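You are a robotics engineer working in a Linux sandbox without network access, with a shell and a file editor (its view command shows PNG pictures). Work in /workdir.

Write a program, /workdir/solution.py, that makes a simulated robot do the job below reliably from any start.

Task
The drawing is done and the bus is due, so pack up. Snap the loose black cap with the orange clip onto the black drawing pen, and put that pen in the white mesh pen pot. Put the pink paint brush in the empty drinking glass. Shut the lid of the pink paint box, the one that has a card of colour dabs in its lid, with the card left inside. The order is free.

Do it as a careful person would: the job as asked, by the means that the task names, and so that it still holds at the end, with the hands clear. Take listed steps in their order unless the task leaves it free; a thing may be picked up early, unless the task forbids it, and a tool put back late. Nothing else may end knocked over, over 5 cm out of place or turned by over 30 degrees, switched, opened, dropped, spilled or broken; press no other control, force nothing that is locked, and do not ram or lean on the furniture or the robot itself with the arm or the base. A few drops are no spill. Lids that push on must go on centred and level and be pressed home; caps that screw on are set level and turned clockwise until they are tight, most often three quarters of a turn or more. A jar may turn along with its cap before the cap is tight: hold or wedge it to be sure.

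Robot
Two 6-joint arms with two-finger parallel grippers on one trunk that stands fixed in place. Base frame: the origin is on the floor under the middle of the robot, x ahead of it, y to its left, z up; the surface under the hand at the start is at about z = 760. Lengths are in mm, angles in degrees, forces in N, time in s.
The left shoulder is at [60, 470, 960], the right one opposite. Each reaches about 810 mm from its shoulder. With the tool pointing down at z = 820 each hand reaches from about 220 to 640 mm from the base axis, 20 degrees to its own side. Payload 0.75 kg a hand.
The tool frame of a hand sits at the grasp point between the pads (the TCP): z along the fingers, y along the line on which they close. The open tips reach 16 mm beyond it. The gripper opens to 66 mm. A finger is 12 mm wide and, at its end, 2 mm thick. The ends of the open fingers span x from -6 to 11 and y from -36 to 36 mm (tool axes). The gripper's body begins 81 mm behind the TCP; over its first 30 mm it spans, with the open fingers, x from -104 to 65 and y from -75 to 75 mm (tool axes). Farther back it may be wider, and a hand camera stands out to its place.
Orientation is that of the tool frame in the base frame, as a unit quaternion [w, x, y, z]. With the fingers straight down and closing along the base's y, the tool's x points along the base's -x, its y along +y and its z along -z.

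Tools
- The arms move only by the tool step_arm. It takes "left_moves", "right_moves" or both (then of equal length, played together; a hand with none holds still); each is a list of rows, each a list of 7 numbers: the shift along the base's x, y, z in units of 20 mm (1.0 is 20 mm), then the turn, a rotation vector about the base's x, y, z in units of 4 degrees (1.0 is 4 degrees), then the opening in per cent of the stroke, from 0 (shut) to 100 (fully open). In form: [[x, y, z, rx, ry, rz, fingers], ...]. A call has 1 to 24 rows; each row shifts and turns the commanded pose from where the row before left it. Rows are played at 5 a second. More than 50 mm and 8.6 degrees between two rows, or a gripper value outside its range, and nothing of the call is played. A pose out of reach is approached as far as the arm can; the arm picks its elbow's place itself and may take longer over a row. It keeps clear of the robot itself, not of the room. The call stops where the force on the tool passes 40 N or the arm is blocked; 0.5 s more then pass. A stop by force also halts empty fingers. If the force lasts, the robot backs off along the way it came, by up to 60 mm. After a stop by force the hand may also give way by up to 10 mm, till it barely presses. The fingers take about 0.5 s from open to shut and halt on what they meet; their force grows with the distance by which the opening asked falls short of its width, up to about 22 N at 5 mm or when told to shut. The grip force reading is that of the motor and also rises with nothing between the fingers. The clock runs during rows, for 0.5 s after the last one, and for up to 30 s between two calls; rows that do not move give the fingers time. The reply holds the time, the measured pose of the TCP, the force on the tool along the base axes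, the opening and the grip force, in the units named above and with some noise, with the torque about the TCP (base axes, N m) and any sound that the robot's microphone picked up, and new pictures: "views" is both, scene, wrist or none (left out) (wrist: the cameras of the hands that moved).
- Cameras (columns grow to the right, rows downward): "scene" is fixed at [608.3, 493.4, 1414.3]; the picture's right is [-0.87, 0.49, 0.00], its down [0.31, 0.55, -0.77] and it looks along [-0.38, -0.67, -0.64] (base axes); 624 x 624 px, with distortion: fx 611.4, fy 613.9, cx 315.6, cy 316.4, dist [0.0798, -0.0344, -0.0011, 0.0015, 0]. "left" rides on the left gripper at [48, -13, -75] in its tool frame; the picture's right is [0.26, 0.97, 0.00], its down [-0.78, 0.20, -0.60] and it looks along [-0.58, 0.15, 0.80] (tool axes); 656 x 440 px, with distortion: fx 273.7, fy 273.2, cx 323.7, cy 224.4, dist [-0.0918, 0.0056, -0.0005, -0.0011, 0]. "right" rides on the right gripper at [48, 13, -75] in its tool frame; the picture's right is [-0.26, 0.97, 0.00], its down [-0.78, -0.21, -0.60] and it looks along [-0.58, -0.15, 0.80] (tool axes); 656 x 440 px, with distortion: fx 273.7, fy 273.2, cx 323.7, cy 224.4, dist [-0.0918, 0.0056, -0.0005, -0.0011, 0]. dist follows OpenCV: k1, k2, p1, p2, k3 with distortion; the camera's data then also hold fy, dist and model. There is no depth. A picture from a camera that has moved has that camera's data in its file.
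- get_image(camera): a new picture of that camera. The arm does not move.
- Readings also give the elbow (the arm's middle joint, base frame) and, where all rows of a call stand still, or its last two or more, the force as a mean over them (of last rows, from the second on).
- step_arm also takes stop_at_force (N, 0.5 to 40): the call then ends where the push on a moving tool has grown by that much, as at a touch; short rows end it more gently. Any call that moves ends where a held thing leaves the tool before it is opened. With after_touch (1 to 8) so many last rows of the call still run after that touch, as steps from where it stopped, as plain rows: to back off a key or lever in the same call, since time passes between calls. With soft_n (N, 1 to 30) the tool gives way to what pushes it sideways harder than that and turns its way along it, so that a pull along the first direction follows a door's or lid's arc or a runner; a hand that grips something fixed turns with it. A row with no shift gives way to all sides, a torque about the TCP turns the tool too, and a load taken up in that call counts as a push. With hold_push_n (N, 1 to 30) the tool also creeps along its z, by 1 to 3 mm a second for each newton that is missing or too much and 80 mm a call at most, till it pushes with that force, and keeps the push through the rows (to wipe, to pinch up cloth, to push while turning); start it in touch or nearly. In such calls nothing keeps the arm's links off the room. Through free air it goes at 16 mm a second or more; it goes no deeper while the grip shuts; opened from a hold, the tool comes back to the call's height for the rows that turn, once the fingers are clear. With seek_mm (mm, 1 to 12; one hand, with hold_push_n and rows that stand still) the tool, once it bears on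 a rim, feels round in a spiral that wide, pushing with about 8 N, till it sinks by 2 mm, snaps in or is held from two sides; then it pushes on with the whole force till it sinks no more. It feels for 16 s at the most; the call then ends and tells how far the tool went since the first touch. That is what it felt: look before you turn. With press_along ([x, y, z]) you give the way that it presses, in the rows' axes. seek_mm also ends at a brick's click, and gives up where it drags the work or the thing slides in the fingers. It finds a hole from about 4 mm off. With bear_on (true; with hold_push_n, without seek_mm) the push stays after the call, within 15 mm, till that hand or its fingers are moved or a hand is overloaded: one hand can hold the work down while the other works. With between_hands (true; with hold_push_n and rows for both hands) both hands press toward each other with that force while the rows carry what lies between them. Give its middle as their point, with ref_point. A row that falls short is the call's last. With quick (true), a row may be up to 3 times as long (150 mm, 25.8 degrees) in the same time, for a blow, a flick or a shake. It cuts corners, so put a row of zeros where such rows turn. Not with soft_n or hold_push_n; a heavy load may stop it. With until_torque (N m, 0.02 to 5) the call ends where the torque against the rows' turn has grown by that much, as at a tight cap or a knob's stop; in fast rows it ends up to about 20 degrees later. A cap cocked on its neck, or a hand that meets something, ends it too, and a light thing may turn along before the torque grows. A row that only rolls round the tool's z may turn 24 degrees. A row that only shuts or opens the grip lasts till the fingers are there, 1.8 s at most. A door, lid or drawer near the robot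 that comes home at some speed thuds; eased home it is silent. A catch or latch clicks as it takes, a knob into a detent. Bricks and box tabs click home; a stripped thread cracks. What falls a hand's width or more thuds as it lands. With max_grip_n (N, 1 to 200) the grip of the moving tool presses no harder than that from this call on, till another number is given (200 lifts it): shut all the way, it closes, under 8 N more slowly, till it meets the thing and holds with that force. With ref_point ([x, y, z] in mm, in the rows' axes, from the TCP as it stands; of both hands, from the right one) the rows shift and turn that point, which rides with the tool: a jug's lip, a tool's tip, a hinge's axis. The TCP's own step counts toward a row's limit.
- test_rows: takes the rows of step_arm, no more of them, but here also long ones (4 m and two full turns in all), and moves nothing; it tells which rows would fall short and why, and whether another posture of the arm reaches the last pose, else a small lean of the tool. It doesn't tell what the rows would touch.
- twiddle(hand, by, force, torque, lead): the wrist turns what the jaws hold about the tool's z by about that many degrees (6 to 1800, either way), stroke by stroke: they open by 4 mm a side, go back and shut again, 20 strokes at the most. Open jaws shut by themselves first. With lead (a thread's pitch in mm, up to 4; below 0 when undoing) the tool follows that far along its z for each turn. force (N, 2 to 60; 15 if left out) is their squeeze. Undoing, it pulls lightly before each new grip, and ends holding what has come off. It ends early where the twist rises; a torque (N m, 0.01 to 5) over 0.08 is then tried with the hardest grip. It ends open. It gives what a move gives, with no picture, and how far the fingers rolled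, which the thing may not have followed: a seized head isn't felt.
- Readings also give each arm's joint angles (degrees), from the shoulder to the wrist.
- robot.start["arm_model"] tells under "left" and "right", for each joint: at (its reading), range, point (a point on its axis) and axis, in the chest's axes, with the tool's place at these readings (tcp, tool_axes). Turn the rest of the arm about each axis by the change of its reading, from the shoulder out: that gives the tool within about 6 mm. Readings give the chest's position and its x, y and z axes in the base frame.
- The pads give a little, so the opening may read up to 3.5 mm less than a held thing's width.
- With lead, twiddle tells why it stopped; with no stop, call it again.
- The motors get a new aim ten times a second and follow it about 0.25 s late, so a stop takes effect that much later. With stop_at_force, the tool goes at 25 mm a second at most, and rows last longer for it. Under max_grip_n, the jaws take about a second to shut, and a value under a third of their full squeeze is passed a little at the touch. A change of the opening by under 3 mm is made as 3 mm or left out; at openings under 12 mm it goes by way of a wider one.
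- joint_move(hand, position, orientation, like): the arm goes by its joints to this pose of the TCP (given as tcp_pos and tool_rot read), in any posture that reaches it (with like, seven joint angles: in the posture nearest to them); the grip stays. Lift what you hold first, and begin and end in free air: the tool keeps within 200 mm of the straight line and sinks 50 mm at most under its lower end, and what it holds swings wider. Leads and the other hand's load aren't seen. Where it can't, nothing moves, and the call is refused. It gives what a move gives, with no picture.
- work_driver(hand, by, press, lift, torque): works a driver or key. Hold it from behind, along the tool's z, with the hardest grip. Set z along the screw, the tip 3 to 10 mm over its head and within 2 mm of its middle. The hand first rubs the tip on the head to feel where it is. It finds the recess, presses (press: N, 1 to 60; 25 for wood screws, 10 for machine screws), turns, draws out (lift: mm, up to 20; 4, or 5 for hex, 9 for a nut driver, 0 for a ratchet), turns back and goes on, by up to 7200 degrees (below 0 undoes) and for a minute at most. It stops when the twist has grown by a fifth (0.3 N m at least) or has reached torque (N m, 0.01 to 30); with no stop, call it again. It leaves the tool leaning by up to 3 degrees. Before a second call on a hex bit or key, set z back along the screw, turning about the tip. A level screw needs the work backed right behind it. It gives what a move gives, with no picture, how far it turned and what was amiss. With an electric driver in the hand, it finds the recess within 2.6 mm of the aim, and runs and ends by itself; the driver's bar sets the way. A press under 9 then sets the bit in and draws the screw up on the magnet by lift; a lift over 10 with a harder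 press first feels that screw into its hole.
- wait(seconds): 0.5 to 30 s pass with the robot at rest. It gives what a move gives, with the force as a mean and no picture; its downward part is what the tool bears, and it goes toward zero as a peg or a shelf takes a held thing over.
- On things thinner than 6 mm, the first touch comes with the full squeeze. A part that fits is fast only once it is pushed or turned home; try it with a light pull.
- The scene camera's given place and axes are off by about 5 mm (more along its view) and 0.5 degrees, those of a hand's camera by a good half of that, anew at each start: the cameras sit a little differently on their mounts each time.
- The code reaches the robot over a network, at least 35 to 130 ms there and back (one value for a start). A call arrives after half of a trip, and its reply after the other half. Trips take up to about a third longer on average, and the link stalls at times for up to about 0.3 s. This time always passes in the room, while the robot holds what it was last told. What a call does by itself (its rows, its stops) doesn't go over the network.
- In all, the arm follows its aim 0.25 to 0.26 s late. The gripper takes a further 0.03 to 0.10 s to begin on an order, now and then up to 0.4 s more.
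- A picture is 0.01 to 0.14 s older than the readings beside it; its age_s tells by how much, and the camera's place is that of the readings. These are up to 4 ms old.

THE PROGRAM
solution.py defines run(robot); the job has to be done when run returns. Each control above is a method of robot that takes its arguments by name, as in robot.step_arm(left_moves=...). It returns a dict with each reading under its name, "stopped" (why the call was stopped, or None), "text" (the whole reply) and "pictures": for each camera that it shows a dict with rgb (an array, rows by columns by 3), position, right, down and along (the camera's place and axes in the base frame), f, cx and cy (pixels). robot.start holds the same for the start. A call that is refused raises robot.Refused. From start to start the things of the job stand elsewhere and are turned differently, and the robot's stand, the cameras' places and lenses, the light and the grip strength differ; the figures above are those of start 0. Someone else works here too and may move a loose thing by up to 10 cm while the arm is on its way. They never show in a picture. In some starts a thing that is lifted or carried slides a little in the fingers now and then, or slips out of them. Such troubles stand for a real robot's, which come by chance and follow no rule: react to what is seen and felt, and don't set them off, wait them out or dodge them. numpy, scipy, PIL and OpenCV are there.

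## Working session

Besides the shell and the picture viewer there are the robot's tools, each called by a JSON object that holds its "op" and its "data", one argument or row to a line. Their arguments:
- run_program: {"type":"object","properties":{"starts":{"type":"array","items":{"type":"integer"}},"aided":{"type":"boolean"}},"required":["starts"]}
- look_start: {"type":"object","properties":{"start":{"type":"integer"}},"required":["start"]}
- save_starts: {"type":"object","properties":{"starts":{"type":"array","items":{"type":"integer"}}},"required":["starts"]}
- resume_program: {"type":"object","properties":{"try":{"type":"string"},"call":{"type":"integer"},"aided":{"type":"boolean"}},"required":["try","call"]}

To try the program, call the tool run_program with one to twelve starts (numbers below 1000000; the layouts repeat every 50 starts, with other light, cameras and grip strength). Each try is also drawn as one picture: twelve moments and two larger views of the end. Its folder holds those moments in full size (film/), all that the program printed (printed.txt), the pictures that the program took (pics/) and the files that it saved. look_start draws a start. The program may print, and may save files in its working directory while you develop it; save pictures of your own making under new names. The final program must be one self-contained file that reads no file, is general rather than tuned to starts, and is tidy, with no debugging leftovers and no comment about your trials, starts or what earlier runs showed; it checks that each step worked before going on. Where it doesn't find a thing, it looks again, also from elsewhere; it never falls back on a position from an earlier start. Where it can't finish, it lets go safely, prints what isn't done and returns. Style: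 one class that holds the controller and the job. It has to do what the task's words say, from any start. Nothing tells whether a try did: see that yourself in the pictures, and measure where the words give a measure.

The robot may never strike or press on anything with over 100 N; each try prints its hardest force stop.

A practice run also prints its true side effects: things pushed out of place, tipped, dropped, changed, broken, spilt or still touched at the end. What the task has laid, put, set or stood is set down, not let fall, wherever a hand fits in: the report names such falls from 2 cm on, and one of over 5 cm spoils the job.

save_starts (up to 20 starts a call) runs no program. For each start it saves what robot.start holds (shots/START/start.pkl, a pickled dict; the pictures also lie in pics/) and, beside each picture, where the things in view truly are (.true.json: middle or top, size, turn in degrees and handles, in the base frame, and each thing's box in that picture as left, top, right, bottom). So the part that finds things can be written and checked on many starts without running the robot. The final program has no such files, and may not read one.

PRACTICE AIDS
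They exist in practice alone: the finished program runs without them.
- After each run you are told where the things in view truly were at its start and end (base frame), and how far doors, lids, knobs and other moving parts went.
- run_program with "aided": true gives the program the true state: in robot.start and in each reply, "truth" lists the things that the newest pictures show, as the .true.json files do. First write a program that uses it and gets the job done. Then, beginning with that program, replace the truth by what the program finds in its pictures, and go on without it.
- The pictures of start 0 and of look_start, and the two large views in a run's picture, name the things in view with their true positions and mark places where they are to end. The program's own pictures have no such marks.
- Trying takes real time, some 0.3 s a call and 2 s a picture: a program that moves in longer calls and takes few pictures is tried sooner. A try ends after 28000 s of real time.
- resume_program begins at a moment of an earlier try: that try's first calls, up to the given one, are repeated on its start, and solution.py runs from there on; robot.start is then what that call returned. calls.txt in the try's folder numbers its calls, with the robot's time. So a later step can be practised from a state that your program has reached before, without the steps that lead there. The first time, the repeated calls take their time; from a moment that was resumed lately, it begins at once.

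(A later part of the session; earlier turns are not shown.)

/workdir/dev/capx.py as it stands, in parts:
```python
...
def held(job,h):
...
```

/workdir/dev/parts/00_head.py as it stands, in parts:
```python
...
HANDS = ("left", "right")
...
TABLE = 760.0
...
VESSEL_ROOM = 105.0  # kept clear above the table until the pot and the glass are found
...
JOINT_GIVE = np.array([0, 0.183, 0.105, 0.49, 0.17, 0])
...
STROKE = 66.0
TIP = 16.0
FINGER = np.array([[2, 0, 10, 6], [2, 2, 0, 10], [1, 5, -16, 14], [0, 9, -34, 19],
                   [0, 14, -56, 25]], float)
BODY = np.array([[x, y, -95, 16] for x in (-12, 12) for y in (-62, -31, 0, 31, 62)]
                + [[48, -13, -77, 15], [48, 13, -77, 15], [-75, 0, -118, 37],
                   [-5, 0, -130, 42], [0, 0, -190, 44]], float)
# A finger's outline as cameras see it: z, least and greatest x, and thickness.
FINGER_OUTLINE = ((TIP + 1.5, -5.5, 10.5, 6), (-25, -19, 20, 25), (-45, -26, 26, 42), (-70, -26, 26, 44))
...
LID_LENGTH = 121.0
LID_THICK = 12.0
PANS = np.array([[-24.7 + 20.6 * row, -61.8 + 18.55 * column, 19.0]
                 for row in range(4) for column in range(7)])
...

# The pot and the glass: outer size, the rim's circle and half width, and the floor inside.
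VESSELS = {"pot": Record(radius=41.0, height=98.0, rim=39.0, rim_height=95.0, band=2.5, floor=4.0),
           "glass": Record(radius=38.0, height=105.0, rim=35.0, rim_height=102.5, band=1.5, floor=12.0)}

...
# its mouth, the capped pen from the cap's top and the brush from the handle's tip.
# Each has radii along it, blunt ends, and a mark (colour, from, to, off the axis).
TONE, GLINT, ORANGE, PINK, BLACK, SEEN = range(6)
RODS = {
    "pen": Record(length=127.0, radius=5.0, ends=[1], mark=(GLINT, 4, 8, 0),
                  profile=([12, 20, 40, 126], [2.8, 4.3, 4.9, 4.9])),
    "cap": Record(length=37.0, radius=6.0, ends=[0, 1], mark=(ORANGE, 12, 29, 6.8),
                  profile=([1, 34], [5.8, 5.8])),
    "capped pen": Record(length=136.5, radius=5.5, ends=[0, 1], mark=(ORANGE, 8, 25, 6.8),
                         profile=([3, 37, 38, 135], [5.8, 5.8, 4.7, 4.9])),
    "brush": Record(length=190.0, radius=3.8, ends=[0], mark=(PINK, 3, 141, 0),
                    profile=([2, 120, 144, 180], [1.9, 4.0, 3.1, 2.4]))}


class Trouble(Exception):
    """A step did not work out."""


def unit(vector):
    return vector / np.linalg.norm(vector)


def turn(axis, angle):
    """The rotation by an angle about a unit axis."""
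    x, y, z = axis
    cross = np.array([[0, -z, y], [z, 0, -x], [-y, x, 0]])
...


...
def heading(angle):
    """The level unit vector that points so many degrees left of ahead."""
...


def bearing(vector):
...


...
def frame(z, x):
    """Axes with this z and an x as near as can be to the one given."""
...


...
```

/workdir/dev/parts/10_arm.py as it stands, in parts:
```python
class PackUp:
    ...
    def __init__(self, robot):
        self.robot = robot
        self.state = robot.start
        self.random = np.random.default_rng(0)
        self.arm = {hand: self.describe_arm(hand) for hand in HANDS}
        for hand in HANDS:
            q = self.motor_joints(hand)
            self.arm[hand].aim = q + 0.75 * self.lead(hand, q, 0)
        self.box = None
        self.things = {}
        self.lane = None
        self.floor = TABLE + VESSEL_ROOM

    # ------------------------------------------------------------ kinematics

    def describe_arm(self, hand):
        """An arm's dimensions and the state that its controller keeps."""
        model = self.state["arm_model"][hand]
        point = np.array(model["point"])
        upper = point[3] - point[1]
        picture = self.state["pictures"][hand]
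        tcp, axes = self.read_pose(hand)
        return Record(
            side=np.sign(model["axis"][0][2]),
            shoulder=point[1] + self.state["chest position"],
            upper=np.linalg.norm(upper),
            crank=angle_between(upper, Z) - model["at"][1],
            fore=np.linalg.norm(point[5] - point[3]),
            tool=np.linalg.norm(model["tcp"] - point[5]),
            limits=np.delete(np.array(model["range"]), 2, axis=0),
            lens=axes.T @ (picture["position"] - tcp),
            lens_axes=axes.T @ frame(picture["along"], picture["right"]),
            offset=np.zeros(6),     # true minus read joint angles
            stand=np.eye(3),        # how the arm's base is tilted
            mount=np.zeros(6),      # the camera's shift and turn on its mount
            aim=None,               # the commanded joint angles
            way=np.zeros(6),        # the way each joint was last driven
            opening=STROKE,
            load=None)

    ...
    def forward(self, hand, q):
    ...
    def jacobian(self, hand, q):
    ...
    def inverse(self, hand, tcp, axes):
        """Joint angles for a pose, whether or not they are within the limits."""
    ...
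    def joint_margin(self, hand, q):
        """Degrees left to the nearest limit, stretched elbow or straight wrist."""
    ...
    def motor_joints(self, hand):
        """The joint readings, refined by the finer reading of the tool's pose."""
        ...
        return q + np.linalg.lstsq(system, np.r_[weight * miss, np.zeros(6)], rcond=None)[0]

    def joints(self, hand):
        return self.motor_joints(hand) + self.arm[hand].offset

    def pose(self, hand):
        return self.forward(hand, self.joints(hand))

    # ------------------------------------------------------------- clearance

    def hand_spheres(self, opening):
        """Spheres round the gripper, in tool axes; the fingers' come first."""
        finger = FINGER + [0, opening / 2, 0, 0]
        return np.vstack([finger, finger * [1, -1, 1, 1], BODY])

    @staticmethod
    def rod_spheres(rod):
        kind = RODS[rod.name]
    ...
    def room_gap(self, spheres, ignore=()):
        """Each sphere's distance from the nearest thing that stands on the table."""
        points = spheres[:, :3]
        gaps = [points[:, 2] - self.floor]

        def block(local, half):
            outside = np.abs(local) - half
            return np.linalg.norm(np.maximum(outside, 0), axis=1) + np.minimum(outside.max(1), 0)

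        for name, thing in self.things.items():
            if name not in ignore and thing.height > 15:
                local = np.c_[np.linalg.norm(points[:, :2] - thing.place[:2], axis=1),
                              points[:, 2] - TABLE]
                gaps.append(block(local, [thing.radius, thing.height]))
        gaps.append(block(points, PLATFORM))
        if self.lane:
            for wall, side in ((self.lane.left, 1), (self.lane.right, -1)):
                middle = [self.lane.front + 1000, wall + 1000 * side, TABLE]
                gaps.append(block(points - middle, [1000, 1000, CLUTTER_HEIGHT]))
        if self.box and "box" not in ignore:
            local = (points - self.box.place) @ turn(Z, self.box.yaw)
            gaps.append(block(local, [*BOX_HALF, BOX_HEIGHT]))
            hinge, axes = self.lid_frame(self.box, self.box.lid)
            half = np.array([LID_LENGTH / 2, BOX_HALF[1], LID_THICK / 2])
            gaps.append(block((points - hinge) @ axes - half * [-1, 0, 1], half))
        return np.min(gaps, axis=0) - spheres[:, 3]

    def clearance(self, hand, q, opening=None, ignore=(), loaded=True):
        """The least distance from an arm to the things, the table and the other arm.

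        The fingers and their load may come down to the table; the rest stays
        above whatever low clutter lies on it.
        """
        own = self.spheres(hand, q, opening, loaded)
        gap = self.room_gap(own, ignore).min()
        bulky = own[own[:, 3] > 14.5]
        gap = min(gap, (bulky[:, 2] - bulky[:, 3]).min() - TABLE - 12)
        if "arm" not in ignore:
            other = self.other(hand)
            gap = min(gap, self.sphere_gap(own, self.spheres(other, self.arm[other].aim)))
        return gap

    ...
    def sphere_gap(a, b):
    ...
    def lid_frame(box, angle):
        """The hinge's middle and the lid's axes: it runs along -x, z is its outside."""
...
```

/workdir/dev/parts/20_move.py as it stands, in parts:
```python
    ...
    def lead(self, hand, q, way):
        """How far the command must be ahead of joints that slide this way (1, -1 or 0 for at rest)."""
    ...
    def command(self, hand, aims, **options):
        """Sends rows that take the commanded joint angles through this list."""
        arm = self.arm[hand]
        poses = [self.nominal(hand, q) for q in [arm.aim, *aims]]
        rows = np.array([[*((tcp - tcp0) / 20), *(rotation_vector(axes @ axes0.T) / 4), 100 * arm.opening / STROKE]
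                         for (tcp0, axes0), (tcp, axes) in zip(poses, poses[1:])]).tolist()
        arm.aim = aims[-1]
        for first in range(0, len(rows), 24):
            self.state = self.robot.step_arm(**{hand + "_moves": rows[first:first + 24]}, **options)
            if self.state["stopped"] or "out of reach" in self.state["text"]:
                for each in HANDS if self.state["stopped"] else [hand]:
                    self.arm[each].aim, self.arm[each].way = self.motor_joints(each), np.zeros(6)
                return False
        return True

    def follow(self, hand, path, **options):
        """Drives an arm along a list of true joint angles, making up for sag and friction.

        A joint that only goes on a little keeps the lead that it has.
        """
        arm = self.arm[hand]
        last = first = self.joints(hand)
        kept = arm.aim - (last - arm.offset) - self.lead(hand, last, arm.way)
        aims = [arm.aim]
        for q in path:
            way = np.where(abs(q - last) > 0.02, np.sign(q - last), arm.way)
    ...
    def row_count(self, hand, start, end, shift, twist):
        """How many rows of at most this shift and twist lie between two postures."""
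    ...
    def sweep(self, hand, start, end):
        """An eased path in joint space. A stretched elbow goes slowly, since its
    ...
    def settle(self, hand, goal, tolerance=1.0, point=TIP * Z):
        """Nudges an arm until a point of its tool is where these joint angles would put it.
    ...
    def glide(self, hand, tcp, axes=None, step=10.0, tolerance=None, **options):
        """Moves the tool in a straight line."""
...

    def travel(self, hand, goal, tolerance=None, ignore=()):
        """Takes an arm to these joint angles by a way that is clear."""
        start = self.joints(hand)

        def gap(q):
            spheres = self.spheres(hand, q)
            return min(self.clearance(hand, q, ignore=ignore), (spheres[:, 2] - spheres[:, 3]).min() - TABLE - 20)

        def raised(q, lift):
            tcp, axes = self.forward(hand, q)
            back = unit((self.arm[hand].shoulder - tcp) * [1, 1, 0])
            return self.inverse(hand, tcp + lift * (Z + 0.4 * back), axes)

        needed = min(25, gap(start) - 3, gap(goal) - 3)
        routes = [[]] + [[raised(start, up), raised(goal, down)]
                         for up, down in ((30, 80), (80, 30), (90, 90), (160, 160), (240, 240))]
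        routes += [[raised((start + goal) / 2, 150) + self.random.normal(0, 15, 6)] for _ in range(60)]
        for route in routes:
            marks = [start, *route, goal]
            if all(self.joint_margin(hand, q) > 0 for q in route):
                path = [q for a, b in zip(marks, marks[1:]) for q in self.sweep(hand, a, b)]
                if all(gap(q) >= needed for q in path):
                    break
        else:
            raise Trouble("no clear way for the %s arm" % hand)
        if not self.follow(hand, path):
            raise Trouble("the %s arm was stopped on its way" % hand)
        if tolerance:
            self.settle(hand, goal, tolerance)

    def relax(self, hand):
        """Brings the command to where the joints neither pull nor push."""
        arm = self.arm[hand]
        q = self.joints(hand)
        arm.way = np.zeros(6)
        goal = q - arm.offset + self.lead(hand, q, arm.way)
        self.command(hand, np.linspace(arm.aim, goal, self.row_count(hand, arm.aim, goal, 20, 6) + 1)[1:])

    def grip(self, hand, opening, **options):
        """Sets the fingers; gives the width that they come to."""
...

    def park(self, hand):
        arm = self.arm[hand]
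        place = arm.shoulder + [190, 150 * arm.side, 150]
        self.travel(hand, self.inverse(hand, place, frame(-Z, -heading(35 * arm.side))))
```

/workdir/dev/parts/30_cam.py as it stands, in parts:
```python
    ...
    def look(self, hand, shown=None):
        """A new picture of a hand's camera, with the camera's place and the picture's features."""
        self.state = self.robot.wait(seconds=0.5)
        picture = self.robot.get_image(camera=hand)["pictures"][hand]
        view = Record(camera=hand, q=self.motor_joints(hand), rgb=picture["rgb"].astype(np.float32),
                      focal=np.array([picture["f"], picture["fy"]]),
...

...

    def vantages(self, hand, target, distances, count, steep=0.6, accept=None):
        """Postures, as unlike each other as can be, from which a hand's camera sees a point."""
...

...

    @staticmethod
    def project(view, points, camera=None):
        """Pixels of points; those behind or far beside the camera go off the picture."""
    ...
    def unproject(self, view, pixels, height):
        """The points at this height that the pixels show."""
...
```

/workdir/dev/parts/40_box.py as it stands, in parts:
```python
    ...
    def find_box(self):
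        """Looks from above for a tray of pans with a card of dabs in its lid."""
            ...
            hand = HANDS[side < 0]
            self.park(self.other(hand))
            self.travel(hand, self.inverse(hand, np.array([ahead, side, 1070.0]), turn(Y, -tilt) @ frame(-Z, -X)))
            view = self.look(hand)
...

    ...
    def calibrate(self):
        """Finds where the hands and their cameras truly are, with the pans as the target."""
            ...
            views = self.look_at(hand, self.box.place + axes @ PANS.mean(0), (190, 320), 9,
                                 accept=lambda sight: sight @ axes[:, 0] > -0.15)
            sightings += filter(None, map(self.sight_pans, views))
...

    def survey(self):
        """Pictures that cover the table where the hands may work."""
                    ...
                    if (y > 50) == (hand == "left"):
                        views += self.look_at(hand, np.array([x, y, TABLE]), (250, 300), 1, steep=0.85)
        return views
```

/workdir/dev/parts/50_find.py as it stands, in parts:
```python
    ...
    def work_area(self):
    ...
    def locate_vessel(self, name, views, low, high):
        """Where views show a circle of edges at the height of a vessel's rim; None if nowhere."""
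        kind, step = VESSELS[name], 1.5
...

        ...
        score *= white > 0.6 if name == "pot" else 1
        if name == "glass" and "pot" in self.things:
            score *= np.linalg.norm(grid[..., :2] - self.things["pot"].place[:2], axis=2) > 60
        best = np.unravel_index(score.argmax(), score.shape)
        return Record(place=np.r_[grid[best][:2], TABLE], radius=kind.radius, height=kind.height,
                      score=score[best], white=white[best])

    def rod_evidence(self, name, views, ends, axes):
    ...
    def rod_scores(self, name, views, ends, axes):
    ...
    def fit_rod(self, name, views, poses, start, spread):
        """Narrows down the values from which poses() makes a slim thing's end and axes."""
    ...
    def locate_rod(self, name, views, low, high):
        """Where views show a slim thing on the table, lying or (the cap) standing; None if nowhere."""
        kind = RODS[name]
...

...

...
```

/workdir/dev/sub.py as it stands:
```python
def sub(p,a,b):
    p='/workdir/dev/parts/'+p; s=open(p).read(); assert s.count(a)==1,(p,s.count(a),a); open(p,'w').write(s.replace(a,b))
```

```bash
cd /workdir/dev; python3 - <<'E'
from sub import sub
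# ---- head
sub('00_head.py','''# A finger's outline as''','''PAD = np.array([2.3, 0.0, 7.0])  # where a thing is best held
# A finger's outline as''')
sub('00_head.py','''# Each has radii along it, blunt ends, and a mark (colour, from, to, off the axis).
''','''# Each has radii along it, blunt ends, a mark (colour, from, to, off the axis) and
# the score from which a sighting of it counts.
''')
sub('00_head.py','mark=(GLINT, 4, 8, 0),','mark=(GLINT, 4, 8, 0), sure=0.27,')
sub('00_head.py','mark=(ORANGE, 12, 29, 6.8),','mark=(ORANGE, 12, 29, 6.8), sure=0.25,')
sub('00_head.py','mark=(ORANGE, 8, 25, 6.8),','mark=(ORANGE, 8, 25, 6.8), sure=0.27,')
sub('00_head.py','mark=(PINK, 3, 141, 0),','mark=(PINK, 3, 141, 0), sure=0.45,')
sub('00_head.py','''[1.9, 4.0, 3.1, 2.4]))}
''','''[1.9, 4.0, 3.1, 2.4]))}
CAP_DEPTH = 27.5  # how far the nib goes into the cap

# How each is taken: how far along it, the angle between it and the fingers, and
# which side of the hand its first end may face (1 is the camera's).
GRASPS = {"pen": Record(along=(50, 54), slant=(52, 68), sides=(1,)),
          "cap": Record(along=(24, 25), slant=(128, 165), sides=(1, -1)),
          "capped pen": Record(along=(44, 48), slant=(45, 68), sides=(1, -1)),
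          "brush": Record(along=(118, 130), slant=(85, 120), sides=(1, -1))}
# The same for a hand that takes a thing only to pass it on.
PASSING_GRASPS = {"pen": Record(along=(98, 108), slant=(80, 125), sides=(1, -1)),
                  "capped pen": Record(along=(95, 115), slant=(80, 125), sides=(1, -1)),
                  "brush": Record(along=(55, 70), slant=(55, 100), sides=(1, -1))}
''')
sub('00_head.py','floor=4.0)','floor=3.0,\n                         foot=36.0)')
sub('00_head.py','floor=12.0)}','floor=10.0,\n                           foot=25.0)}')
sub('00_head.py',"and the floor inside.","and the floor's height and radius.")
# ---- arm
sub('10_arm.py','''        self.things = {}
        self.lane = None
        self.floor = TABLE + VESSEL_ROOM
''','''        self.lane = None
        self.vessels = {}
        self.rods = {}  # the slim things that are on the table, as last seen
        self.heard = ""
''')
sub('10_arm.py','''        gaps = [points[:, 2] - self.floor]
''','''        gaps = [points[:, 2] - TABLE - VESSEL_ROOM] if len(self.vessels) < len(VESSELS) else []
''')
sub('10_arm.py','''        for name, thing in self.things.items():
            if name not in ignore and thing.height > 15:
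                local = np.c_[np.linalg.norm(points[:, :2] - thing.place[:2], axis=1),
                              points[:, 2] - TABLE]
                gaps.append(block(local, [thing.radius, thing.height]))
''','''        for name, vessel in self.vessels.items():
            if name not in ignore:
                local = np.c_[np.linalg.norm(points[:, :2] - vessel.place[:2], axis=1), points[:, 2] - TABLE]
                gaps.append(block(local, [vessel.radius, vessel.height]))
        for name, rod in self.rods.items():
            if name not in ignore:
                along = np.clip((points - rod.end) @ rod.axes[:, 2], 0, RODS[name].length)
                gaps.append(np.linalg.norm(points - rod.end - along[:, None] * rod.axes[:, 2], axis=1)
                            - RODS[name].radius)
''')
sub('10_arm.py','''        bulky = own[own[:, 3] > 14.5]
        gap = min(gap, (bulky[:, 2] - bulky[:, 3]).min() - TABLE - 12)
''','''        bulky = own[2 * len(FINGER):][own[2 * len(FINGER):, 3] > 10]
        gap = min(gap, (bulky[:, 2] - bulky[:, 3]).min() - TABLE - 22)
''')
sub('10_arm.py','''    # ------------------------------------------------------------- clearance
''','''    def held(self, hand):
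        """A hand's load as it lies in the base frame."""
        load = self.arm[hand].load
        tcp, axes = self.pose(hand)
        return Record(name=load.name, end=tcp + axes @ load.end, axes=axes @ load.axes)

    @staticmethod
    def as_load(rod, tcp, axes):
        """A slim thing in the axes of a tool that has shut on it, and so centred it."""
        local = axes.T @ rod.axes
        return Record(name=rod.name, end=axes.T @ (rod.end - tcp) * [1, 0, 1],
                      axes=frame(local[:, 2] * [1, 0, 1], local[:, 0]))

    @staticmethod
    def carrying(load, end, axis, closing):
        """The tool pose that has a load's end at a place and its axis and the fingers' closing along these."""
        axes = frame(axis, closing) @ frame(load.axes[:, 2], Y).T
        return end - axes @ load.end, axes

    @staticmethod
    def middle(rod):
        return rod.end + rod.axes[:, 2] * RODS[rod.name].length / 2

    # ------------------------------------------------------------- clearance
''')
sub('10_arm.py','''    def clearance(self, hand, q, opening=None, ignore=(), loaded=True):''','''    def clearance(self, hand, q, opening=None, ignore=()):''')
sub('10_arm.py','''own = self.spheres(hand, q, opening, loaded)''','''own = self.spheres(hand, q, opening)''')
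sub('50_find.py','''"pot" in self.things:''','''"pot" in self.vessels:''')
sub('50_find.py','''self.things["pot"]''','''self.vessels["pot"]''')
# ---- move
sub('20_move.py','''            self.state = self.robot.step_arm(**{hand + "_moves": rows[first:first + 24]}, **options)
            if self.state["stopped"] or "out of reach" in self.state["text"]:
                for each in HANDS if self.state["stopped"] else [hand]:
                    self.arm[each].aim, self.arm[each].way = self.motor_joints(each), np.zeros(6)
                return False
        return True
''','''            self.state = self.robot.step_arm(**{hand + "_moves": rows[first:first + 24]}, **options)
            self.heard += " ".join(line for line in self.state["text"].splitlines() if "heard" in line)
            halted = HANDS if self.state["stopped"] else [hand] * ("out of reach" in self.state["text"])
            for each in halted:
                self.arm[each].aim, self.arm[each].way = self.motor_joints(each), np.zeros(6)
            self.check_loads()
            if halted:
                return False
        return True

    def check_loads(self):
        for hand, arm in self.arm.items():
            if arm.load and self.state[hand + "_grip_width"] < 2:
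                lost, arm.load = self.held(hand), None
                self.dropped[lost.name] = self.middle(lost)
                raise Trouble("the %s slipped out of the %s hand" % (lost.name, hand))
''')
sub('10_arm.py','''        self.heard = ""
''','''        self.dropped = {}  # where those that slipped out of a hand were when they did
        self.heard = ""
''')
s=open('parts/20_move.py').read()
a=s.index('    def travel'); b=s.index('    def relax')
s=s[:a]+'''    def route(self, hand, goal):
        """A clear way to these joint angles, on which a load stays above the table."""
        start = self.joints(hand)

        def gap(q):
            spheres = self.spheres(hand, q)
            gaps = [self.clearance(hand, q), (spheres[:, 2] - spheres[:, 3]).min() - TABLE - 10]
            if self.arm[hand].load:
                gaps.append(self.forward(hand, q)[0][0] - self.lane.front + 45)
            return min(gaps)

        def raised(q, lift):
            tcp, axes = self.forward(hand, q)
            back = unit((self.arm[hand].shoulder - tcp) * [1, 1, 0])
            return self.inverse(hand, tcp + lift * (Z + 0.4 * back), axes)

        def scattered():
            return raised((start + goal) / 2, self.random.uniform(0, 200)) + self.random.normal(0, 15, 6)

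        ends = np.array([start, goal])
        end_gaps = np.array([gap(start), gap(goal)]) - 2
        routes = [[]] + [[raised(start, up), raised(goal, down)]
                         for up, down in ((0, 50), (50, 0), (30, 80), (80, 30), (90, 90), (160, 160), (240, 240))]
        routes += [[scattered()] for _ in range(40)]
        routes += [[raised(start, 50), scattered(), raised(goal, 50)] for _ in range(60)]
        for wanted in (22, 8):
            for marks in routes:
                if all(self.joint_margin(hand, q) > 0 for q in marks):
                    marks = [start, *marks, goal]
                    path = [q for a, b in zip(marks, marks[1:]) for q in self.sweep(hand, a, b)]
                    # Near a tight start or goal, less room has to do.
                    if all(gap(q) >= min(wanted, *(end_gaps + 0.3 * abs(ends - q).max(1))) for q in path):
                        return path
        raise Trouble("no clear way for the %s arm" % hand)

    def travel(self, hand, goal, tolerance=None):
        """Takes an arm to these joint angles. A stop on the way may be mere friction, so it tries again."""
        for _ in range(3):
            if self.follow(hand, self.route(hand, goal)):
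                return self.settle(hand, goal, tolerance) if tolerance else None
        raise Trouble("the %s arm was stopped on its way" % hand)

    def press(self, hand, force):
        """Leans on what the tool touches with about this force, without pushing it sideways."""
        arm = self.arm[hand]
        q = self.joints(hand)
        torque = np.degrees(force @ self.jacobian(hand, q)[:3]) / 1000
        arm.way = np.clip(torque, -1, 1)
        goal = q - arm.offset + self.lead(hand, q, arm.way) + 0.65 * JOINT_GIVE * torque
        return self.command(hand, np.linspace(arm.aim, goal, self.row_count(hand, arm.aim, goal, 3, 3) + 1)[1:])

'''+s[b:]
s=s[:s.index('    def park')]+'''    def park(self, hand):
        arm = self.arm[hand]
        place = arm.shoulder + [190, 150 * arm.side, 150]
        q = self.inverse(hand, place, frame(-Z, -heading(35 * arm.side)))
        if abs(q - self.joints(hand)).max() > 5:
            self.travel(hand, q)

    def make_way(self, hand, point):
        """Takes a hand away from where the other is to work; a load stays low over the table."""
        if not self.arm[hand].load:
            return self.park(hand)
        tcp, axes = self.pose(hand)

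        def rate(x, y, z, yaw):
            place = np.array([x, y, z])
            plan = self.ease(hand, [(place, turn(Z, yaw) @ axes)], needed=20)
            if plan:
                apart = np.linalg.norm(self.spheres(hand, plan.postures[0])[:, :2] - point[:2], axis=1).min()
                plan.score += min(apart, 190) / 2 - z / 10 - np.linalg.norm(place - tcp) / 30 - abs(yaw) / 10
            return plan

        sideways = sorted(point[1] + self.arm[hand].side * np.array([80, 330]))
        plan = self.best_of(rate, [self.lane.front, sideways[0], TABLE + 50, -60],
                            [self.lane.front + 130, sideways[1], TABLE + 280, 60], 500)
        if plan:
            self.travel(hand, plan.postures[0])

    # -------------------------------------------------------------- planning

    def best_of(self, rate, low, high, count=1200):
        """A random search for the values to which rate() gives the plan of the highest score."""
        low, high = np.array([low, high], float)
        best = None
        for index in range(3 * count):
            values = self.random.uniform(low, high)
            if best and index > 0.6 * count:
                values = np.clip(best.values + 0.2 * (values - (low + high) / 2), low, high)
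            plan = rate(*values)
            if plan and (not best or plan.score > best.score):
                best, plan.values = plan, values
            if best and index > count and (index - count) % (count // 3) == 0:
                break
        return best

    def ease(self, hand, poses, opening=None, ignore=(), needed=3):
        """A plan for a run of tool poses, scored by how far it keeps from limits and things; None if too near."""
        postures = [self.inverse(hand, *pose) for pose in poses]
        margin = min(self.joint_margin(hand, q) for q in postures)
        if margin < 4 or abs(np.diff(postures, axis=0)).max(initial=0) > 50:
            return None
        gap = min(self.clearance(hand, q, opening, ignore) for q in postures)
        if gap < needed:
            return None
        return Record(hand=hand, poses=poses, postures=postures, score=min(margin, 22) + min(gap, 18))

'''
open('parts/20_move.py','w').write(s)
# ---- cam
s=open('parts/30_cam.py').read()
a=s.index('    def vantages'); b=s.index('    @staticmethod\n    def project')
s=s[:a]+'''    def vantages(self, hand, target, distances, count, accept):
        """Postures, as unlike each other as can be, from which a hand's camera has a free sight of a point."""
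        arm = self.arm[hand]
        outward = bearing(target - arm.shoulder)
        other = self.spheres(self.other(hand), self.joints(self.other(hand)), loaded=False)
        postures = []
        for _ in range(6000):
            yaw, pitch, roll, spin = self.random.uniform([-45, -15, -40, -110], [45, 75, 40, 110])
            axes = turn(Z, outward + yaw) @ turn(X, roll) @ turn(Y, 180 - pitch) @ turn(Z, spin)
            aside = [-0.2, self.random.uniform(-0.5, 0.5), 1] if arm.load else [-0.35, -0.13 * arm.side, 1]
            sight = axes @ unit(np.array(aside))
            if not accept(sight):
                continue
            distance = self.random.uniform(*distances)
            q = self.inverse(hand, target - sight * distance - axes @ arm.lens, axes)
            if abs(q[3]) > 130 or self.joint_margin(hand, q) < 10:
                continue
            line = np.c_[target - np.linspace(25, distance - 30, 16)[:, None] * sight, np.zeros(16)]
            own = self.spheres(hand, q)[len(FINGER) * 2 + len(BODY):]
            if (self.clearance(hand, q, None if arm.load else STROKE) > 25 and self.sphere_gap(line, own) > 8
                    and self.sphere_gap(line, other) > 3 and (not self.rods or self.room_gap(line).min() > 3)):
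                postures.append(q)
                if len(postures) == 14 * count:
                    break
        if not postures:
            return []
        scaled = np.array(postures) * [2, 1.5, 1, 1, 1.5, 0.6]
        chosen = [np.abs(postures - self.joints(hand)).max(1).argmin()]
        while len(chosen) < min(count, len(postures)):
            chosen.append(np.linalg.norm(scaled[:, None] - scaled[chosen], axis=2).min(1).argmax())
        return sorted((postures[i] for i in chosen), key=lambda q: abs(q[5] - postures[chosen[0]][5]))

    def look_at(self, hand, target, distances, count, accept=lambda sight: sight[2] < -0.6, shown=None):
        """Pictures of a point from several sides."""
        views = []
        for q in self.vantages(hand, target, distances, count, accept):
            self.travel(hand, q)
            if not self.arm[hand].load and self.arm[hand].opening < STROKE:
                self.grip(hand, STROKE)
            views.append(self.look(hand, shown))
        return views

'''+s[b:]
s=s.replace('''        picture = self.robot.get_image(camera=hand)''','''        self.check_loads()
        picture = self.robot.get_image(camera=hand)''')
open('parts/30_cam.py','w').write(s)
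sub('40_box.py','accept=lambda sight: sight @ axes[:, 0] > -0.15)','lambda sight: sight[2] < -0.6 and sight @ axes[:, 0] > -0.15)')
sub('40_box.py','''            self.park(self.other(hand))
            for y in''','''            self.make_way(self.other(hand), self.box.place - 200 * Y)
            for y in''')
sub('40_box.py','''(250, 300), 1, steep=0.85)''','''(250, 300), 1,
                                              lambda sight: sight[2] < -0.85)''')
sub('50_find.py','''        return Record(place=np.r_[grid[best][:2], TABLE], radius=kind.radius, height=kind.height,
                      score=score[best], white=white[best])
''','''        return Record(place=np.r_[grid[best][:2], TABLE], radius=kind.radius, height=kind.height, score=score[best])
''')
sub('50_find.py','''a circle of edges at the height of a vessel's rim; None if nowhere."""''','''a circle of edges at the height of a vessel's rim most clearly."""''')
sub('50_find.py','''        """Where views show a slim thing on the table, lying or (the cap) standing; None if nowhere."""''','''        """Poses at which views show a slim thing on the table, lying or (the cap) standing, the best first."""''')
E
cat >> parts/50_find.py <<'E'
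    def close_views(self, point, count):
        """Pictures of a point from near by, by an empty hand if one gets there."""
        for hand in sorted(HANDS, key=lambda hand: np.linalg.norm(point - self.arm[hand].shoulder)
                           + 400 * bool(self.arm[hand].load)):
            self.make_way(self.other(hand), point)
            views = self.look_at(hand, point, (150, 230), count)
            if views:
                return views
        return []

    def find_vessel(self, name):
        """Looks closely at where a vessel was last seen and, if it is gone, all over the table."""
        guess = self.vessels.get(name)
        for _ in range(5):
            if not guess:
                self.vessels.pop(name, None)
                guess = self.locate_vessel(name, self.survey(), *self.work_area())
            views = self.close_views(guess.place + guess.height * Z, 3)
            found = self.locate_vessel(name, views, guess.place - 120, guess.place + 120) if views else None
            if not found or found.score < 0.25:
                guess = None
                continue
            moved = np.linalg.norm(found.place - guess.place) > 20
            self.vessels[name] = guess = found
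            if not moved:
                return found
        raise Trouble("the %s was not found" % name)

    def find_rod(self, name):
        """Looks closely at where a slim thing was last seen and, if it is gone, all over the table."""
        guesses = [self.middle(self.rods[name])] if name in self.rods else []
        if name in self.dropped:
            guesses = [np.r_[self.dropped.pop(name)[:2], TABLE]]
        surveys = 0
        for _ in range(10):
            if not guesses:
                if surveys == 2:
                    break
                surveys += 1
                guesses = [self.middle(rod) for rod in self.locate_rod(name, self.survey(), *self.work_area())[:3]]
            guess = guesses.pop(0)
            views = self.close_views(guess, 3)
            found = self.locate_rod(name, views, guess - 170, guess + 170)[0] if views else None
            if found and np.linalg.norm(self.middle(found) - guess) > 30 and found.score > 0.7 * RODS[name].sure:
                guesses.insert(0, self.middle(found))
            elif found and found.score > RODS[name].sure:
                self.rods[name] = found
                return found
        self.rods.pop(name, None)
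        raise Trouble("the %s was not found" % name)

    def still_there(self, rod, view):
        """Whether a view shows a slim thing on the table where it was found."""
        def poses(values):
            return rod.end + np.c_[values, np.zeros(len(values))], np.tile(rod.axes, (len(values), 1, 1))

        seen = self.fit_rod(rod.name, [view], poses, [0, 0], [1, 1])
        return seen.score > 0.5 * RODS[rod.name].sure and np.linalg.norm(seen.end - rod.end) < 4

    def inspect(self, hand):
        """Has the other hand's camera measure how a load lies between the pads."""
        load, (tcp, axes) = self.arm[hand].load, self.pose(hand)
        kind = RODS[load.name]
        axis = load.axes[:, 2]
        along = (PAD - load.end) @ axis
        across = np.cross(Y, axis)

        def poses(values):
            """From the slide along the load, its shift across and its swivel between the pads."""
            swivel = Rotation.from_rotvec(values[:, 2:] * Y, degrees=True).as_matrix()
            pivot = load.end + along * axis + values[:, 1:2] * across
            ends = pivot - (along + values[:, :1]) * (swivel @ axis)
            return tcp + ends @ axes.T, axes @ swivel @ load.axes

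        target = tcp + axes @ (load.end + axis * (kind.length - 5 if load.name == "capped pen" else 5)) \
            if load.name != "brush" else tcp + axes @ (load.end + 50 * axis)
        views = []
        for _ in range(3):
            views += self.look_at(self.other(hand), target, (130, 210), 2, shown=hand,
                                  accept=lambda sight: sight[2] < -0.25 and abs(sight @ axes[:, 1]) > 0.65)
            if views:
                tries = self.random.normal(size=(2000, 3)) * [4, 2, 8] * self.random.choice([0.4, 1, 3], (2000, 1))
                scores = self.rod_scores(load.name, views, *poses(tries)) - 0.002 * abs(tries / [2, 1, 4]).sum(1)
                seen = self.fit_rod(load.name, views, poses, tries[scores.argmax()], [2, 0.7, 1.5])
                if seen.score > 0.5 * kind.sure:
                    self.arm[hand].load = self.as_load(seen, tcp, axes)
                    return seen
        return None

E
cat > parts/60_hand.py <<'E'
    # ------------------------------------------------------- taking and giving

    @staticmethod
    def grasp_load(name, along, slant):
        """A slim thing in tool axes, held at the best place of the pads."""
        axes = turn(Y, -slant)
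        return Record(name=name, end=PAD - along * axes[:, 2], axes=axes)

    @staticmethod
    def lowest_tip(tcp, axes, opening):
        corners = np.array([[PAD[0] + x, y * (opening / 2 + 1), TIP] for x in (-6, 6) for y in (-1, 1)])
        return (tcp + corners @ axes.T)[:, 2].min()

    def plan_pick(self, hand, rod, grasp):
        """How a hand can take a slim thing off the table; None if it cannot."""
        axis = rod.axes[:, 2]
        standing = axis[2] > 0.7
        square = rod.axes[:, 1] if standing else np.cross(Z, axis)

        def rate(along, slant, roll, side, flip):
            load = self.grasp_load(rod.name, along, slant * grasp.sides[int(side)])
            tcp, axes = self.carrying(load, rod.end, axis, turn(axis, roll + 180 * int(flip)) @ square)
            if axes[2, 2] > -0.5:
                return None
            upward = Z - axes[:, 1] * axes[2, 1]
            tcp += upward / upward[2] * max(0, TABLE - self.lowest_tip(tcp, axes, 2 * RODS[rod.name].radius))
            plan = self.ease(hand, [(tcp + 35 * Z, axes), (tcp, axes)], PICK_OPENING, [rod.name])
            if plan:
                plan.score -= abs(roll) / 2 + abs(slant - np.mean(grasp.slant)) / 6
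            return plan

        return self.best_of(rate, [grasp.along[0], grasp.slant[0], -18, 0, 0],
                            [grasp.along[1], grasp.slant[1], 18, len(grasp.sides) - 1e-6, 2 - 1e-6], 900)

    def pick(self, rod, plan):
        hand, (above, (tcp, axes)) = plan.hand, plan.poses
        self.grip(hand, PICK_OPENING)
        self.travel(hand, plan.postures[0], 1.5)
        if not self.still_there(rod, self.look(hand)):
            raise Trouble("the %s is no longer where it was" % rod.name)
        if rod.axes[2, 2] > 0.7:
            self.glide(hand, tcp, axes, step=5, tolerance=1)
        else:
            self.glide(hand, tcp - 2.5 * Z, axes, step=5)
        self.relax(hand)
        width = self.grip(hand, 0)
        taken = 2.5 < width < 2 * RODS[rod.name].radius + 2.5
        if taken:
            self.arm[hand].load = self.as_load(rod, *self.pose(hand))
            self.homes[rod.name] = self.rods.pop(rod.name)
        else:
            self.grip(hand, PICK_OPENING)
        self.glide(hand, *above)
        if not taken:
            raise Trouble("the %s hand missed the %s" % (hand, rod.name))

    def let_go(self, hand, opening=PICK_OPENING):
        """Opens the fingers and draws them back along themselves."""
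        self.arm[hand].load = None
        self.relax(hand)
        self.grip(hand, opening)
        tcp, axes = self.pose(hand)
        self.glide(hand, tcp - RETREAT * axes[:, 2], step=6)

    def plan_meeting(self, holder, loads, upright):
        """Postures in which both hands have hold of one slim thing, low over the table.

        To cap the pen, the thing is upright and the other hand comes down along
        it; else the other hand comes along its own fingers, open.
        """
        mover = self.other(holder)
        opening = None if upright else PICK_OPENING
        saved = self.arm[mover].load

        def rate(x, y, z, yaw, tilt, spin, twist):
            axis = turn(Z, yaw) @ turn(Y, tilt)[:, 2]
            end = np.array([x, y, z]) - axis * RODS[loads[holder].name].length / 2
            closing = turn(axis, spin) @ frame(axis, heading(yaw + 90))[:, 0]
            pose = self.carrying(loads[holder], end, axis, closing)
            if upright:
                twist = np.sign(twist) * 90 + (abs(twist) - 90) / 6
            tcp, axes = self.carrying(loads[mover], end, axis, turn(axis, twist) @ closing)
            back = -axis * (CAP_DEPTH + 25) if upright else -axes[:, 2] * RETREAT
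            run = [(tcp + back, axes), (tcp, axes), (tcp - 0.3 * back, axes)]
            if min(self.joint_margin(holder, self.inverse(holder, *pose)),
                   self.joint_margin(mover, self.inverse(mover, tcp, axes))) < 6:
                return None
            first = self.ease(holder, [pose, (pose[0] - RETREAT * pose[1][:, 2], pose[1])], None, ["arm"], 15)
            second = first and self.ease(mover, run, opening, ["arm"], 15)
            if not second:
                return None
            own = self.spheres(holder, first.postures[0], PICK_OPENING, loaded=False)
            gap = min(self.sphere_gap(own, self.spheres(mover, q, PICK_OPENING, loaded=False))
                      for q in second.postures[:2])
            if gap < 2:
                return None
            over_box = min(max(y - self.box.place[1] + 140, 0), 100)
            score = (first.score + second.score + min(gap, 15) - (z - TABLE) / 12 - over_box / 15
                     - upright * (180 - tilt) / 4 - max(self.lane.front + 50 - x, 0) / 5)
            return Record(score=score, holder=first, mover=second, rate=rate)

        return self.best_of(rate, [self.lane.front, -120, TABLE + 70, -180, 155 if upright else 50, -180, -180],
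                            [self.lane.front + 110, 150, TABLE + 260, 180, 180 if upright else 130, 180, 180], 6000)

    def hand_over(self, giver):
        """Passes a load to the other hand, which takes it as GRASPS tells."""
        taker, name = self.other(giver), self.arm[giver].load.name
        grasp = GRASPS[name]

        def loads(side):
            return {giver: self.arm[giver].load,
                    taker: self.grasp_load(name, np.mean(grasp.along), side * np.mean(grasp.slant))}

        plans = [(self.plan_meeting(giver, loads(side), False), side) for side in grasp.sides]
        plan, side = max(plans, key=lambda pair: pair[0].score if pair[0] else -np.inf)
        if not plan:
            raise Trouble("the hands cannot meet to pass the %s on" % name)
        self.park(taker)
        self.travel(giver, plan.holder.postures[0])
        self.inspect(giver)
        rod = self.held(giver)
        tcp, axes = self.carrying(loads(side)[taker], rod.end, rod.axes[:, 2], plan.mover.poses[1][1][:, 1])
        self.grip(taker, PICK_OPENING)
        self.travel(taker, self.inverse(taker, tcp - RETREAT * axes[:, 2], axes), 1.5)
        self.glide(taker, tcp, axes, step=5, tolerance=1)
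        self.relax(taker)
        if self.grip(taker, 0) < 2.5:
            self.let_go(taker)
            raise Trouble("the %s hand missed the %s" % (taker, name))
        self.arm[taker].load = self.as_load(rod, *self.pose(taker))
        self.let_go(giver)

    def holder_of(self, name):
        return next((hand for hand, arm in self.arm.items() if arm.load and arm.load.name == name), None)

    def fetch(self, name, hands):
        """Gets a slim thing into one of these hands, through the other hand if need be; tells which."""
        if not self.holder_of(name):
            rod = self.find_rod(name)
            free = [hand for hand in HANDS if not self.arm[hand].load]
            ways = [(hand, GRASPS) for hand in hands if hand in free]
            if len(free) == 2 and name in PASSING_GRASPS:
                ways += [(hand, PASSING_GRASPS) for hand in HANDS if self.other(hand) in hands]
            for hand, grasps in ways:
                self.make_way(self.other(hand), self.middle(rod))
                plan = self.plan_pick(hand, rod, grasps[name])
                if plan:
                    break
            else:
                raise Trouble("no free hand reaches the %s" % name)
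            self.pick(rod, plan)
            self.arm[hand].passing = grasps is PASSING_GRASPS
        hand = self.holder_of(name)
        if self.arm[hand].passing:
            self.hand_over(hand)
            self.arm[hand].passing = False
        return self.holder_of(name)

E
cat > parts/70_job.py <<'E'
    # --------------------------------------------------------------- the job

    def take_stock(self):
        """Calibrates the arms and finds everything."""
        self.find_box()
        self.calibrate()
        views = self.survey()
        for name in VESSELS:
            vessel = self.locate_vessel(name, views, *self.work_area())
            if vessel.score > 0.22:
                self.vessels[name] = vessel
            else:
                self.find_vessel(name)
        for name in ("pen", "cap", "brush"):
            self.rods[name] = self.locate_rod(name, views, *self.work_area())[0]

    def shut_lid(self):
        """Swings the lid over with shut fingers and presses it home."""
        def poses(tilt, lean, along, angles):
            axes = turn(Z, self.box.yaw) @ turn(X, tilt) @ turn(Y, lean) @ frame(-Z, -X)
            lids = [self.lid_frame(self.box, angle) for angle in angles]
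            return [(hinge + lid @ [12 - LID_LENGTH, along, LID_THICK + 1] - axes @ [PAD[0], 0, TIP], axes)
                    for hinge, lid in lids]

        def rate(hand, tilt, lean, along):
            run = poses(tilt, lean, along, [self.box.lid + 18, 90, 45, 0])
            plan = self.ease(hand, [(run[0][0] + 40 * Z, run[0][1]), *run], 0, ["box", "arm"])
            if plan:
                plan.score -= abs(tilt) / 10 + abs(lean) / 5 + abs(along) / 4
            return plan

        hand = min(HANDS, key=lambda hand: np.linalg.norm(self.box.place - self.arm[hand].shoulder))
        self.find_box_again(hand)
        plan = self.best_of(lambda *values: rate(hand, *values), [-45, -10, -25], [45, 5, 25], 200)
        if not plan:
            raise Trouble("the lid is out of reach")
        self.grip(hand, 0)
        self.travel(hand, plan.postures[0])
        self.heard = ""
        arc = poses(*plan.values, np.linspace(self.box.lid + 18, 0, 50))
        self.glide(hand, *arc[0])
        swung = self.follow(hand, [self.inverse(hand, *pose) for pose in arc[1:]])
        for force in range(4, 36, 4):
            if not swung or "click" in self.heard or not self.press(hand, -force * Z):
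                break
        tcp, _ = self.pose(hand)
        self.relax(hand)
        self.glide(hand, tcp + 50 * Z)
        if "click" not in self.heard:
            raise Trouble("the lid did not click shut")
        self.box.lid = 0.0

    def find_box_again(self, hand):
        """Sees where the open box is now, and how far its lid is open."""
        self.make_way(self.other(hand), self.box.place)
        axes = turn(Z, self.box.yaw)
        views = self.look_at(hand, self.box.place, (230, 300), 2,
                             lambda sight: sight[2] < -0.6 and sight @ axes[:, 0] > 0.15)
        for sighting in filter(None, map(self.sight_pans, views)):
            seen = self.unproject(sighting.view, sighting.pixels, TABLE + PANS[0, 2])
            a, b = (points[:, 0] + 1j * points[:, 1] for points in (sighting.pans, seen))
            self.box.yaw = np.angle(np.vdot(a - a.mean(), b - b.mean()), deg=True)
            self.box.place = seen.mean(0) - turn(Z, self.box.yaw) @ sighting.pans.mean(0)

    def cap_pen(self):
        """Holds the pen nib up in one hand and pushes the cap on with the other."""
        pen_hand = self.fetch("pen", ["right"])
        cap_hand = self.fetch("cap", ["left"])
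        pen, cap = self.arm[pen_hand], self.arm[cap_hand]

        def joined():
            """Each hand's load as the capped pen that it is to be part of."""
            length = RODS["cap"].length
            return {pen_hand: Record(name="capped pen", axes=pen.load.axes,
                                     end=pen.load.end - (length - CAP_DEPTH) * pen.load.axes[:, 2]),
                    cap_hand: Record(name="capped pen", axes=cap.load.axes * [1, -1, -1],
                                     end=cap.load.end + length * cap.load.axes[:, 2])}

        def depth():
            rod = self.held(pen_hand)
            return (self.held(cap_hand).end - rod.end) @ rod.axes[:, 2]

        def cap_pose(deep):
            rod = self.held(pen_hand)
            return self.carrying(cap.load, rod.end + deep * rod.axes[:, 2], -rod.axes[:, 2], closing)

        loads = joined()
        plan = self.plan_meeting(pen_hand, loads, True)
        if not plan:
            raise Trouble("the hands cannot meet to cap the pen")
        self.make_way(pen_hand, plan.mover.poses[0][0])
        self.travel(cap_hand, plan.mover.postures[0])
        self.inspect(cap_hand)
        self.travel(pen_hand, plan.holder.postures[0])
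        self.inspect(pen_hand)
        closing = plan.mover.poses[1][1][:, 1]
        self.travel(cap_hand, self.inverse(cap_hand, *cap_pose(-25)))
        self.glide(cap_hand, *cap_pose(-7), step=4)
        self.settle(cap_hand, self.inverse(cap_hand, *cap_pose(-7)), 0.7, cap.load.end)
        self.glide(cap_hand, *cap_pose(5), step=3)
        self.heard = ""
        for force in (12, 20, 30):
            feel = {"seek_mm": 4} if depth() < 14 else {}
            self.command(cap_hand, [cap.aim] * (2 if feel else 10), hold_push_n=force,
                         press_along=self.held(pen_hand).axes[:, 2].tolist(), **feel)
            if "snap" in self.heard or not 14 < depth() < CAP_DEPTH + 5:
                break
        for hand in HANDS:
            self.relax(hand)
        if "snap" not in self.heard:
            self.glide(cap_hand, *cap_pose(-30), step=4)
            raise Trouble("the cap did not snap on")
        loads = joined()
        loads[pen_hand].axes = self.as_load(Record(**{**vars(loads[cap_hand]), "axes": self.pose(cap_hand)[1] @ loads[cap_hand].axes}), *self.pose(pen_hand)).axes
        loads[pen_hand].axes = frame(pen.load.axes[:, 2], loads[pen_hand].axes[:, 0])
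        pen.load, cap.load = loads[pen_hand], loads[cap_hand]
        self.homes["capped pen"] = self.homes["pen"]
        plans = [self.plan_stow(hand, "pot") for hand in HANDS]
        keeper = max(filter(None, plans), key=lambda plan: plan.score, default=Record(hand=cap_hand)).hand
        self.let_go(self.other(keeper))

    def plan_stow(self, hand, name):
        """How a hand can stand its load in a vessel, leaning towards the rim; None if it cannot."""
        load, vessel, kind = self.arm[hand].load, self.vessels[name], VESSELS[name]
        rod = RODS[load.name]
        first_down = (PAD - load.end) @ load.axes[:, 2] > rod.length / 2
        depth = kind.height - kind.floor

        def rate(yaw, lean, spin):
            up = turn(Z, yaw) @ turn(Y, lean)[:, 2]
            span = depth * np.tan(np.radians(lean))
            spare = kind.foot + kind.rim - kind.band - 2 * rod.radius - span
            foot = vessel.place + (kind.floor + 2) * Z - heading(yaw) * (kind.foot - rod.radius - spare / 2)
            closing = turn(up, spin) @ heading(yaw + 90)
            tcp, axes = (self.carrying(load, foot, up, closing) if first_down
                         else self.carrying(load, foot + rod.length * up, -up, closing))
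            entry = tcp + vessel.place + (kind.height + 25) * Z - foot
            plan = self.ease(hand, [(entry, axes), (tcp, axes), (tcp - RETREAT * axes[:, 2], axes)],
                             PICK_OPENING, [name, "arm"], 8)
            if not plan:
                return None
            spheres = self.spheres(hand, plan.postures[1], PICK_OPENING, loaded=False)
            outside = np.linalg.norm(spheres[:, :2] - vessel.place[:2], axis=1) - kind.rim
            wall = np.hypot(outside, np.maximum(spheres[:, 2] - TABLE - kind.height, 0))
            gap = (wall - kind.band - spheres[:, 3]).min()
            plan.score += min(gap, 12) - abs(lean - 17) / 2
            return plan if gap > 3 and axes[2, 2] < -0.15 else None

        return self.best_of(rate, [-180, 6, -180], [180, 22, 180], 1200)

    def stow(self, name, vessel_name):
        """Stands a slim thing in a vessel."""
        hand = self.fetch(name, ["right", "left"])
        watcher = self.other(hand)
        self.find_vessel(vessel_name)
        plan = self.plan_stow(hand, vessel_name)
        if not plan:
            raise Trouble("the %s hand does not reach the %s" % (hand, vessel_name))
        self.park(watcher)
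        self.travel(hand, plan.postures[0])
        self.inspect(hand)
        plan = self.plan_stow(hand, vessel_name)
        self.park(watcher)
        self.travel(hand, plan.postures[0], 1.5)
        self.glide(hand, *plan.poses[1], step=5, tolerance=1.5)
        self.let_go(hand)
        vessel = self.vessels[vessel_name]
        vessel.radius, vessel.height = vessel.radius + RODS[name].length / 8, RODS[name].length + 5

E
python3 - <<'E'
from sub import sub
sub('00_head.py',"PAD = np","PICK_OPENING = 24.0\nRETREAT = 40.0\nPAD = np")
sub('10_arm.py',"            load=None)","            load=None,              # the slim thing that it holds, in tool axes\n            passing=False)          # whether it holds that only to pass it on")
sub('10_arm.py','''        self.heard = ""
''','''        self.homes = {}  # where each was taken from
        self.heard = ""
''')
E
./build.sh
```

```text
(no output)
```

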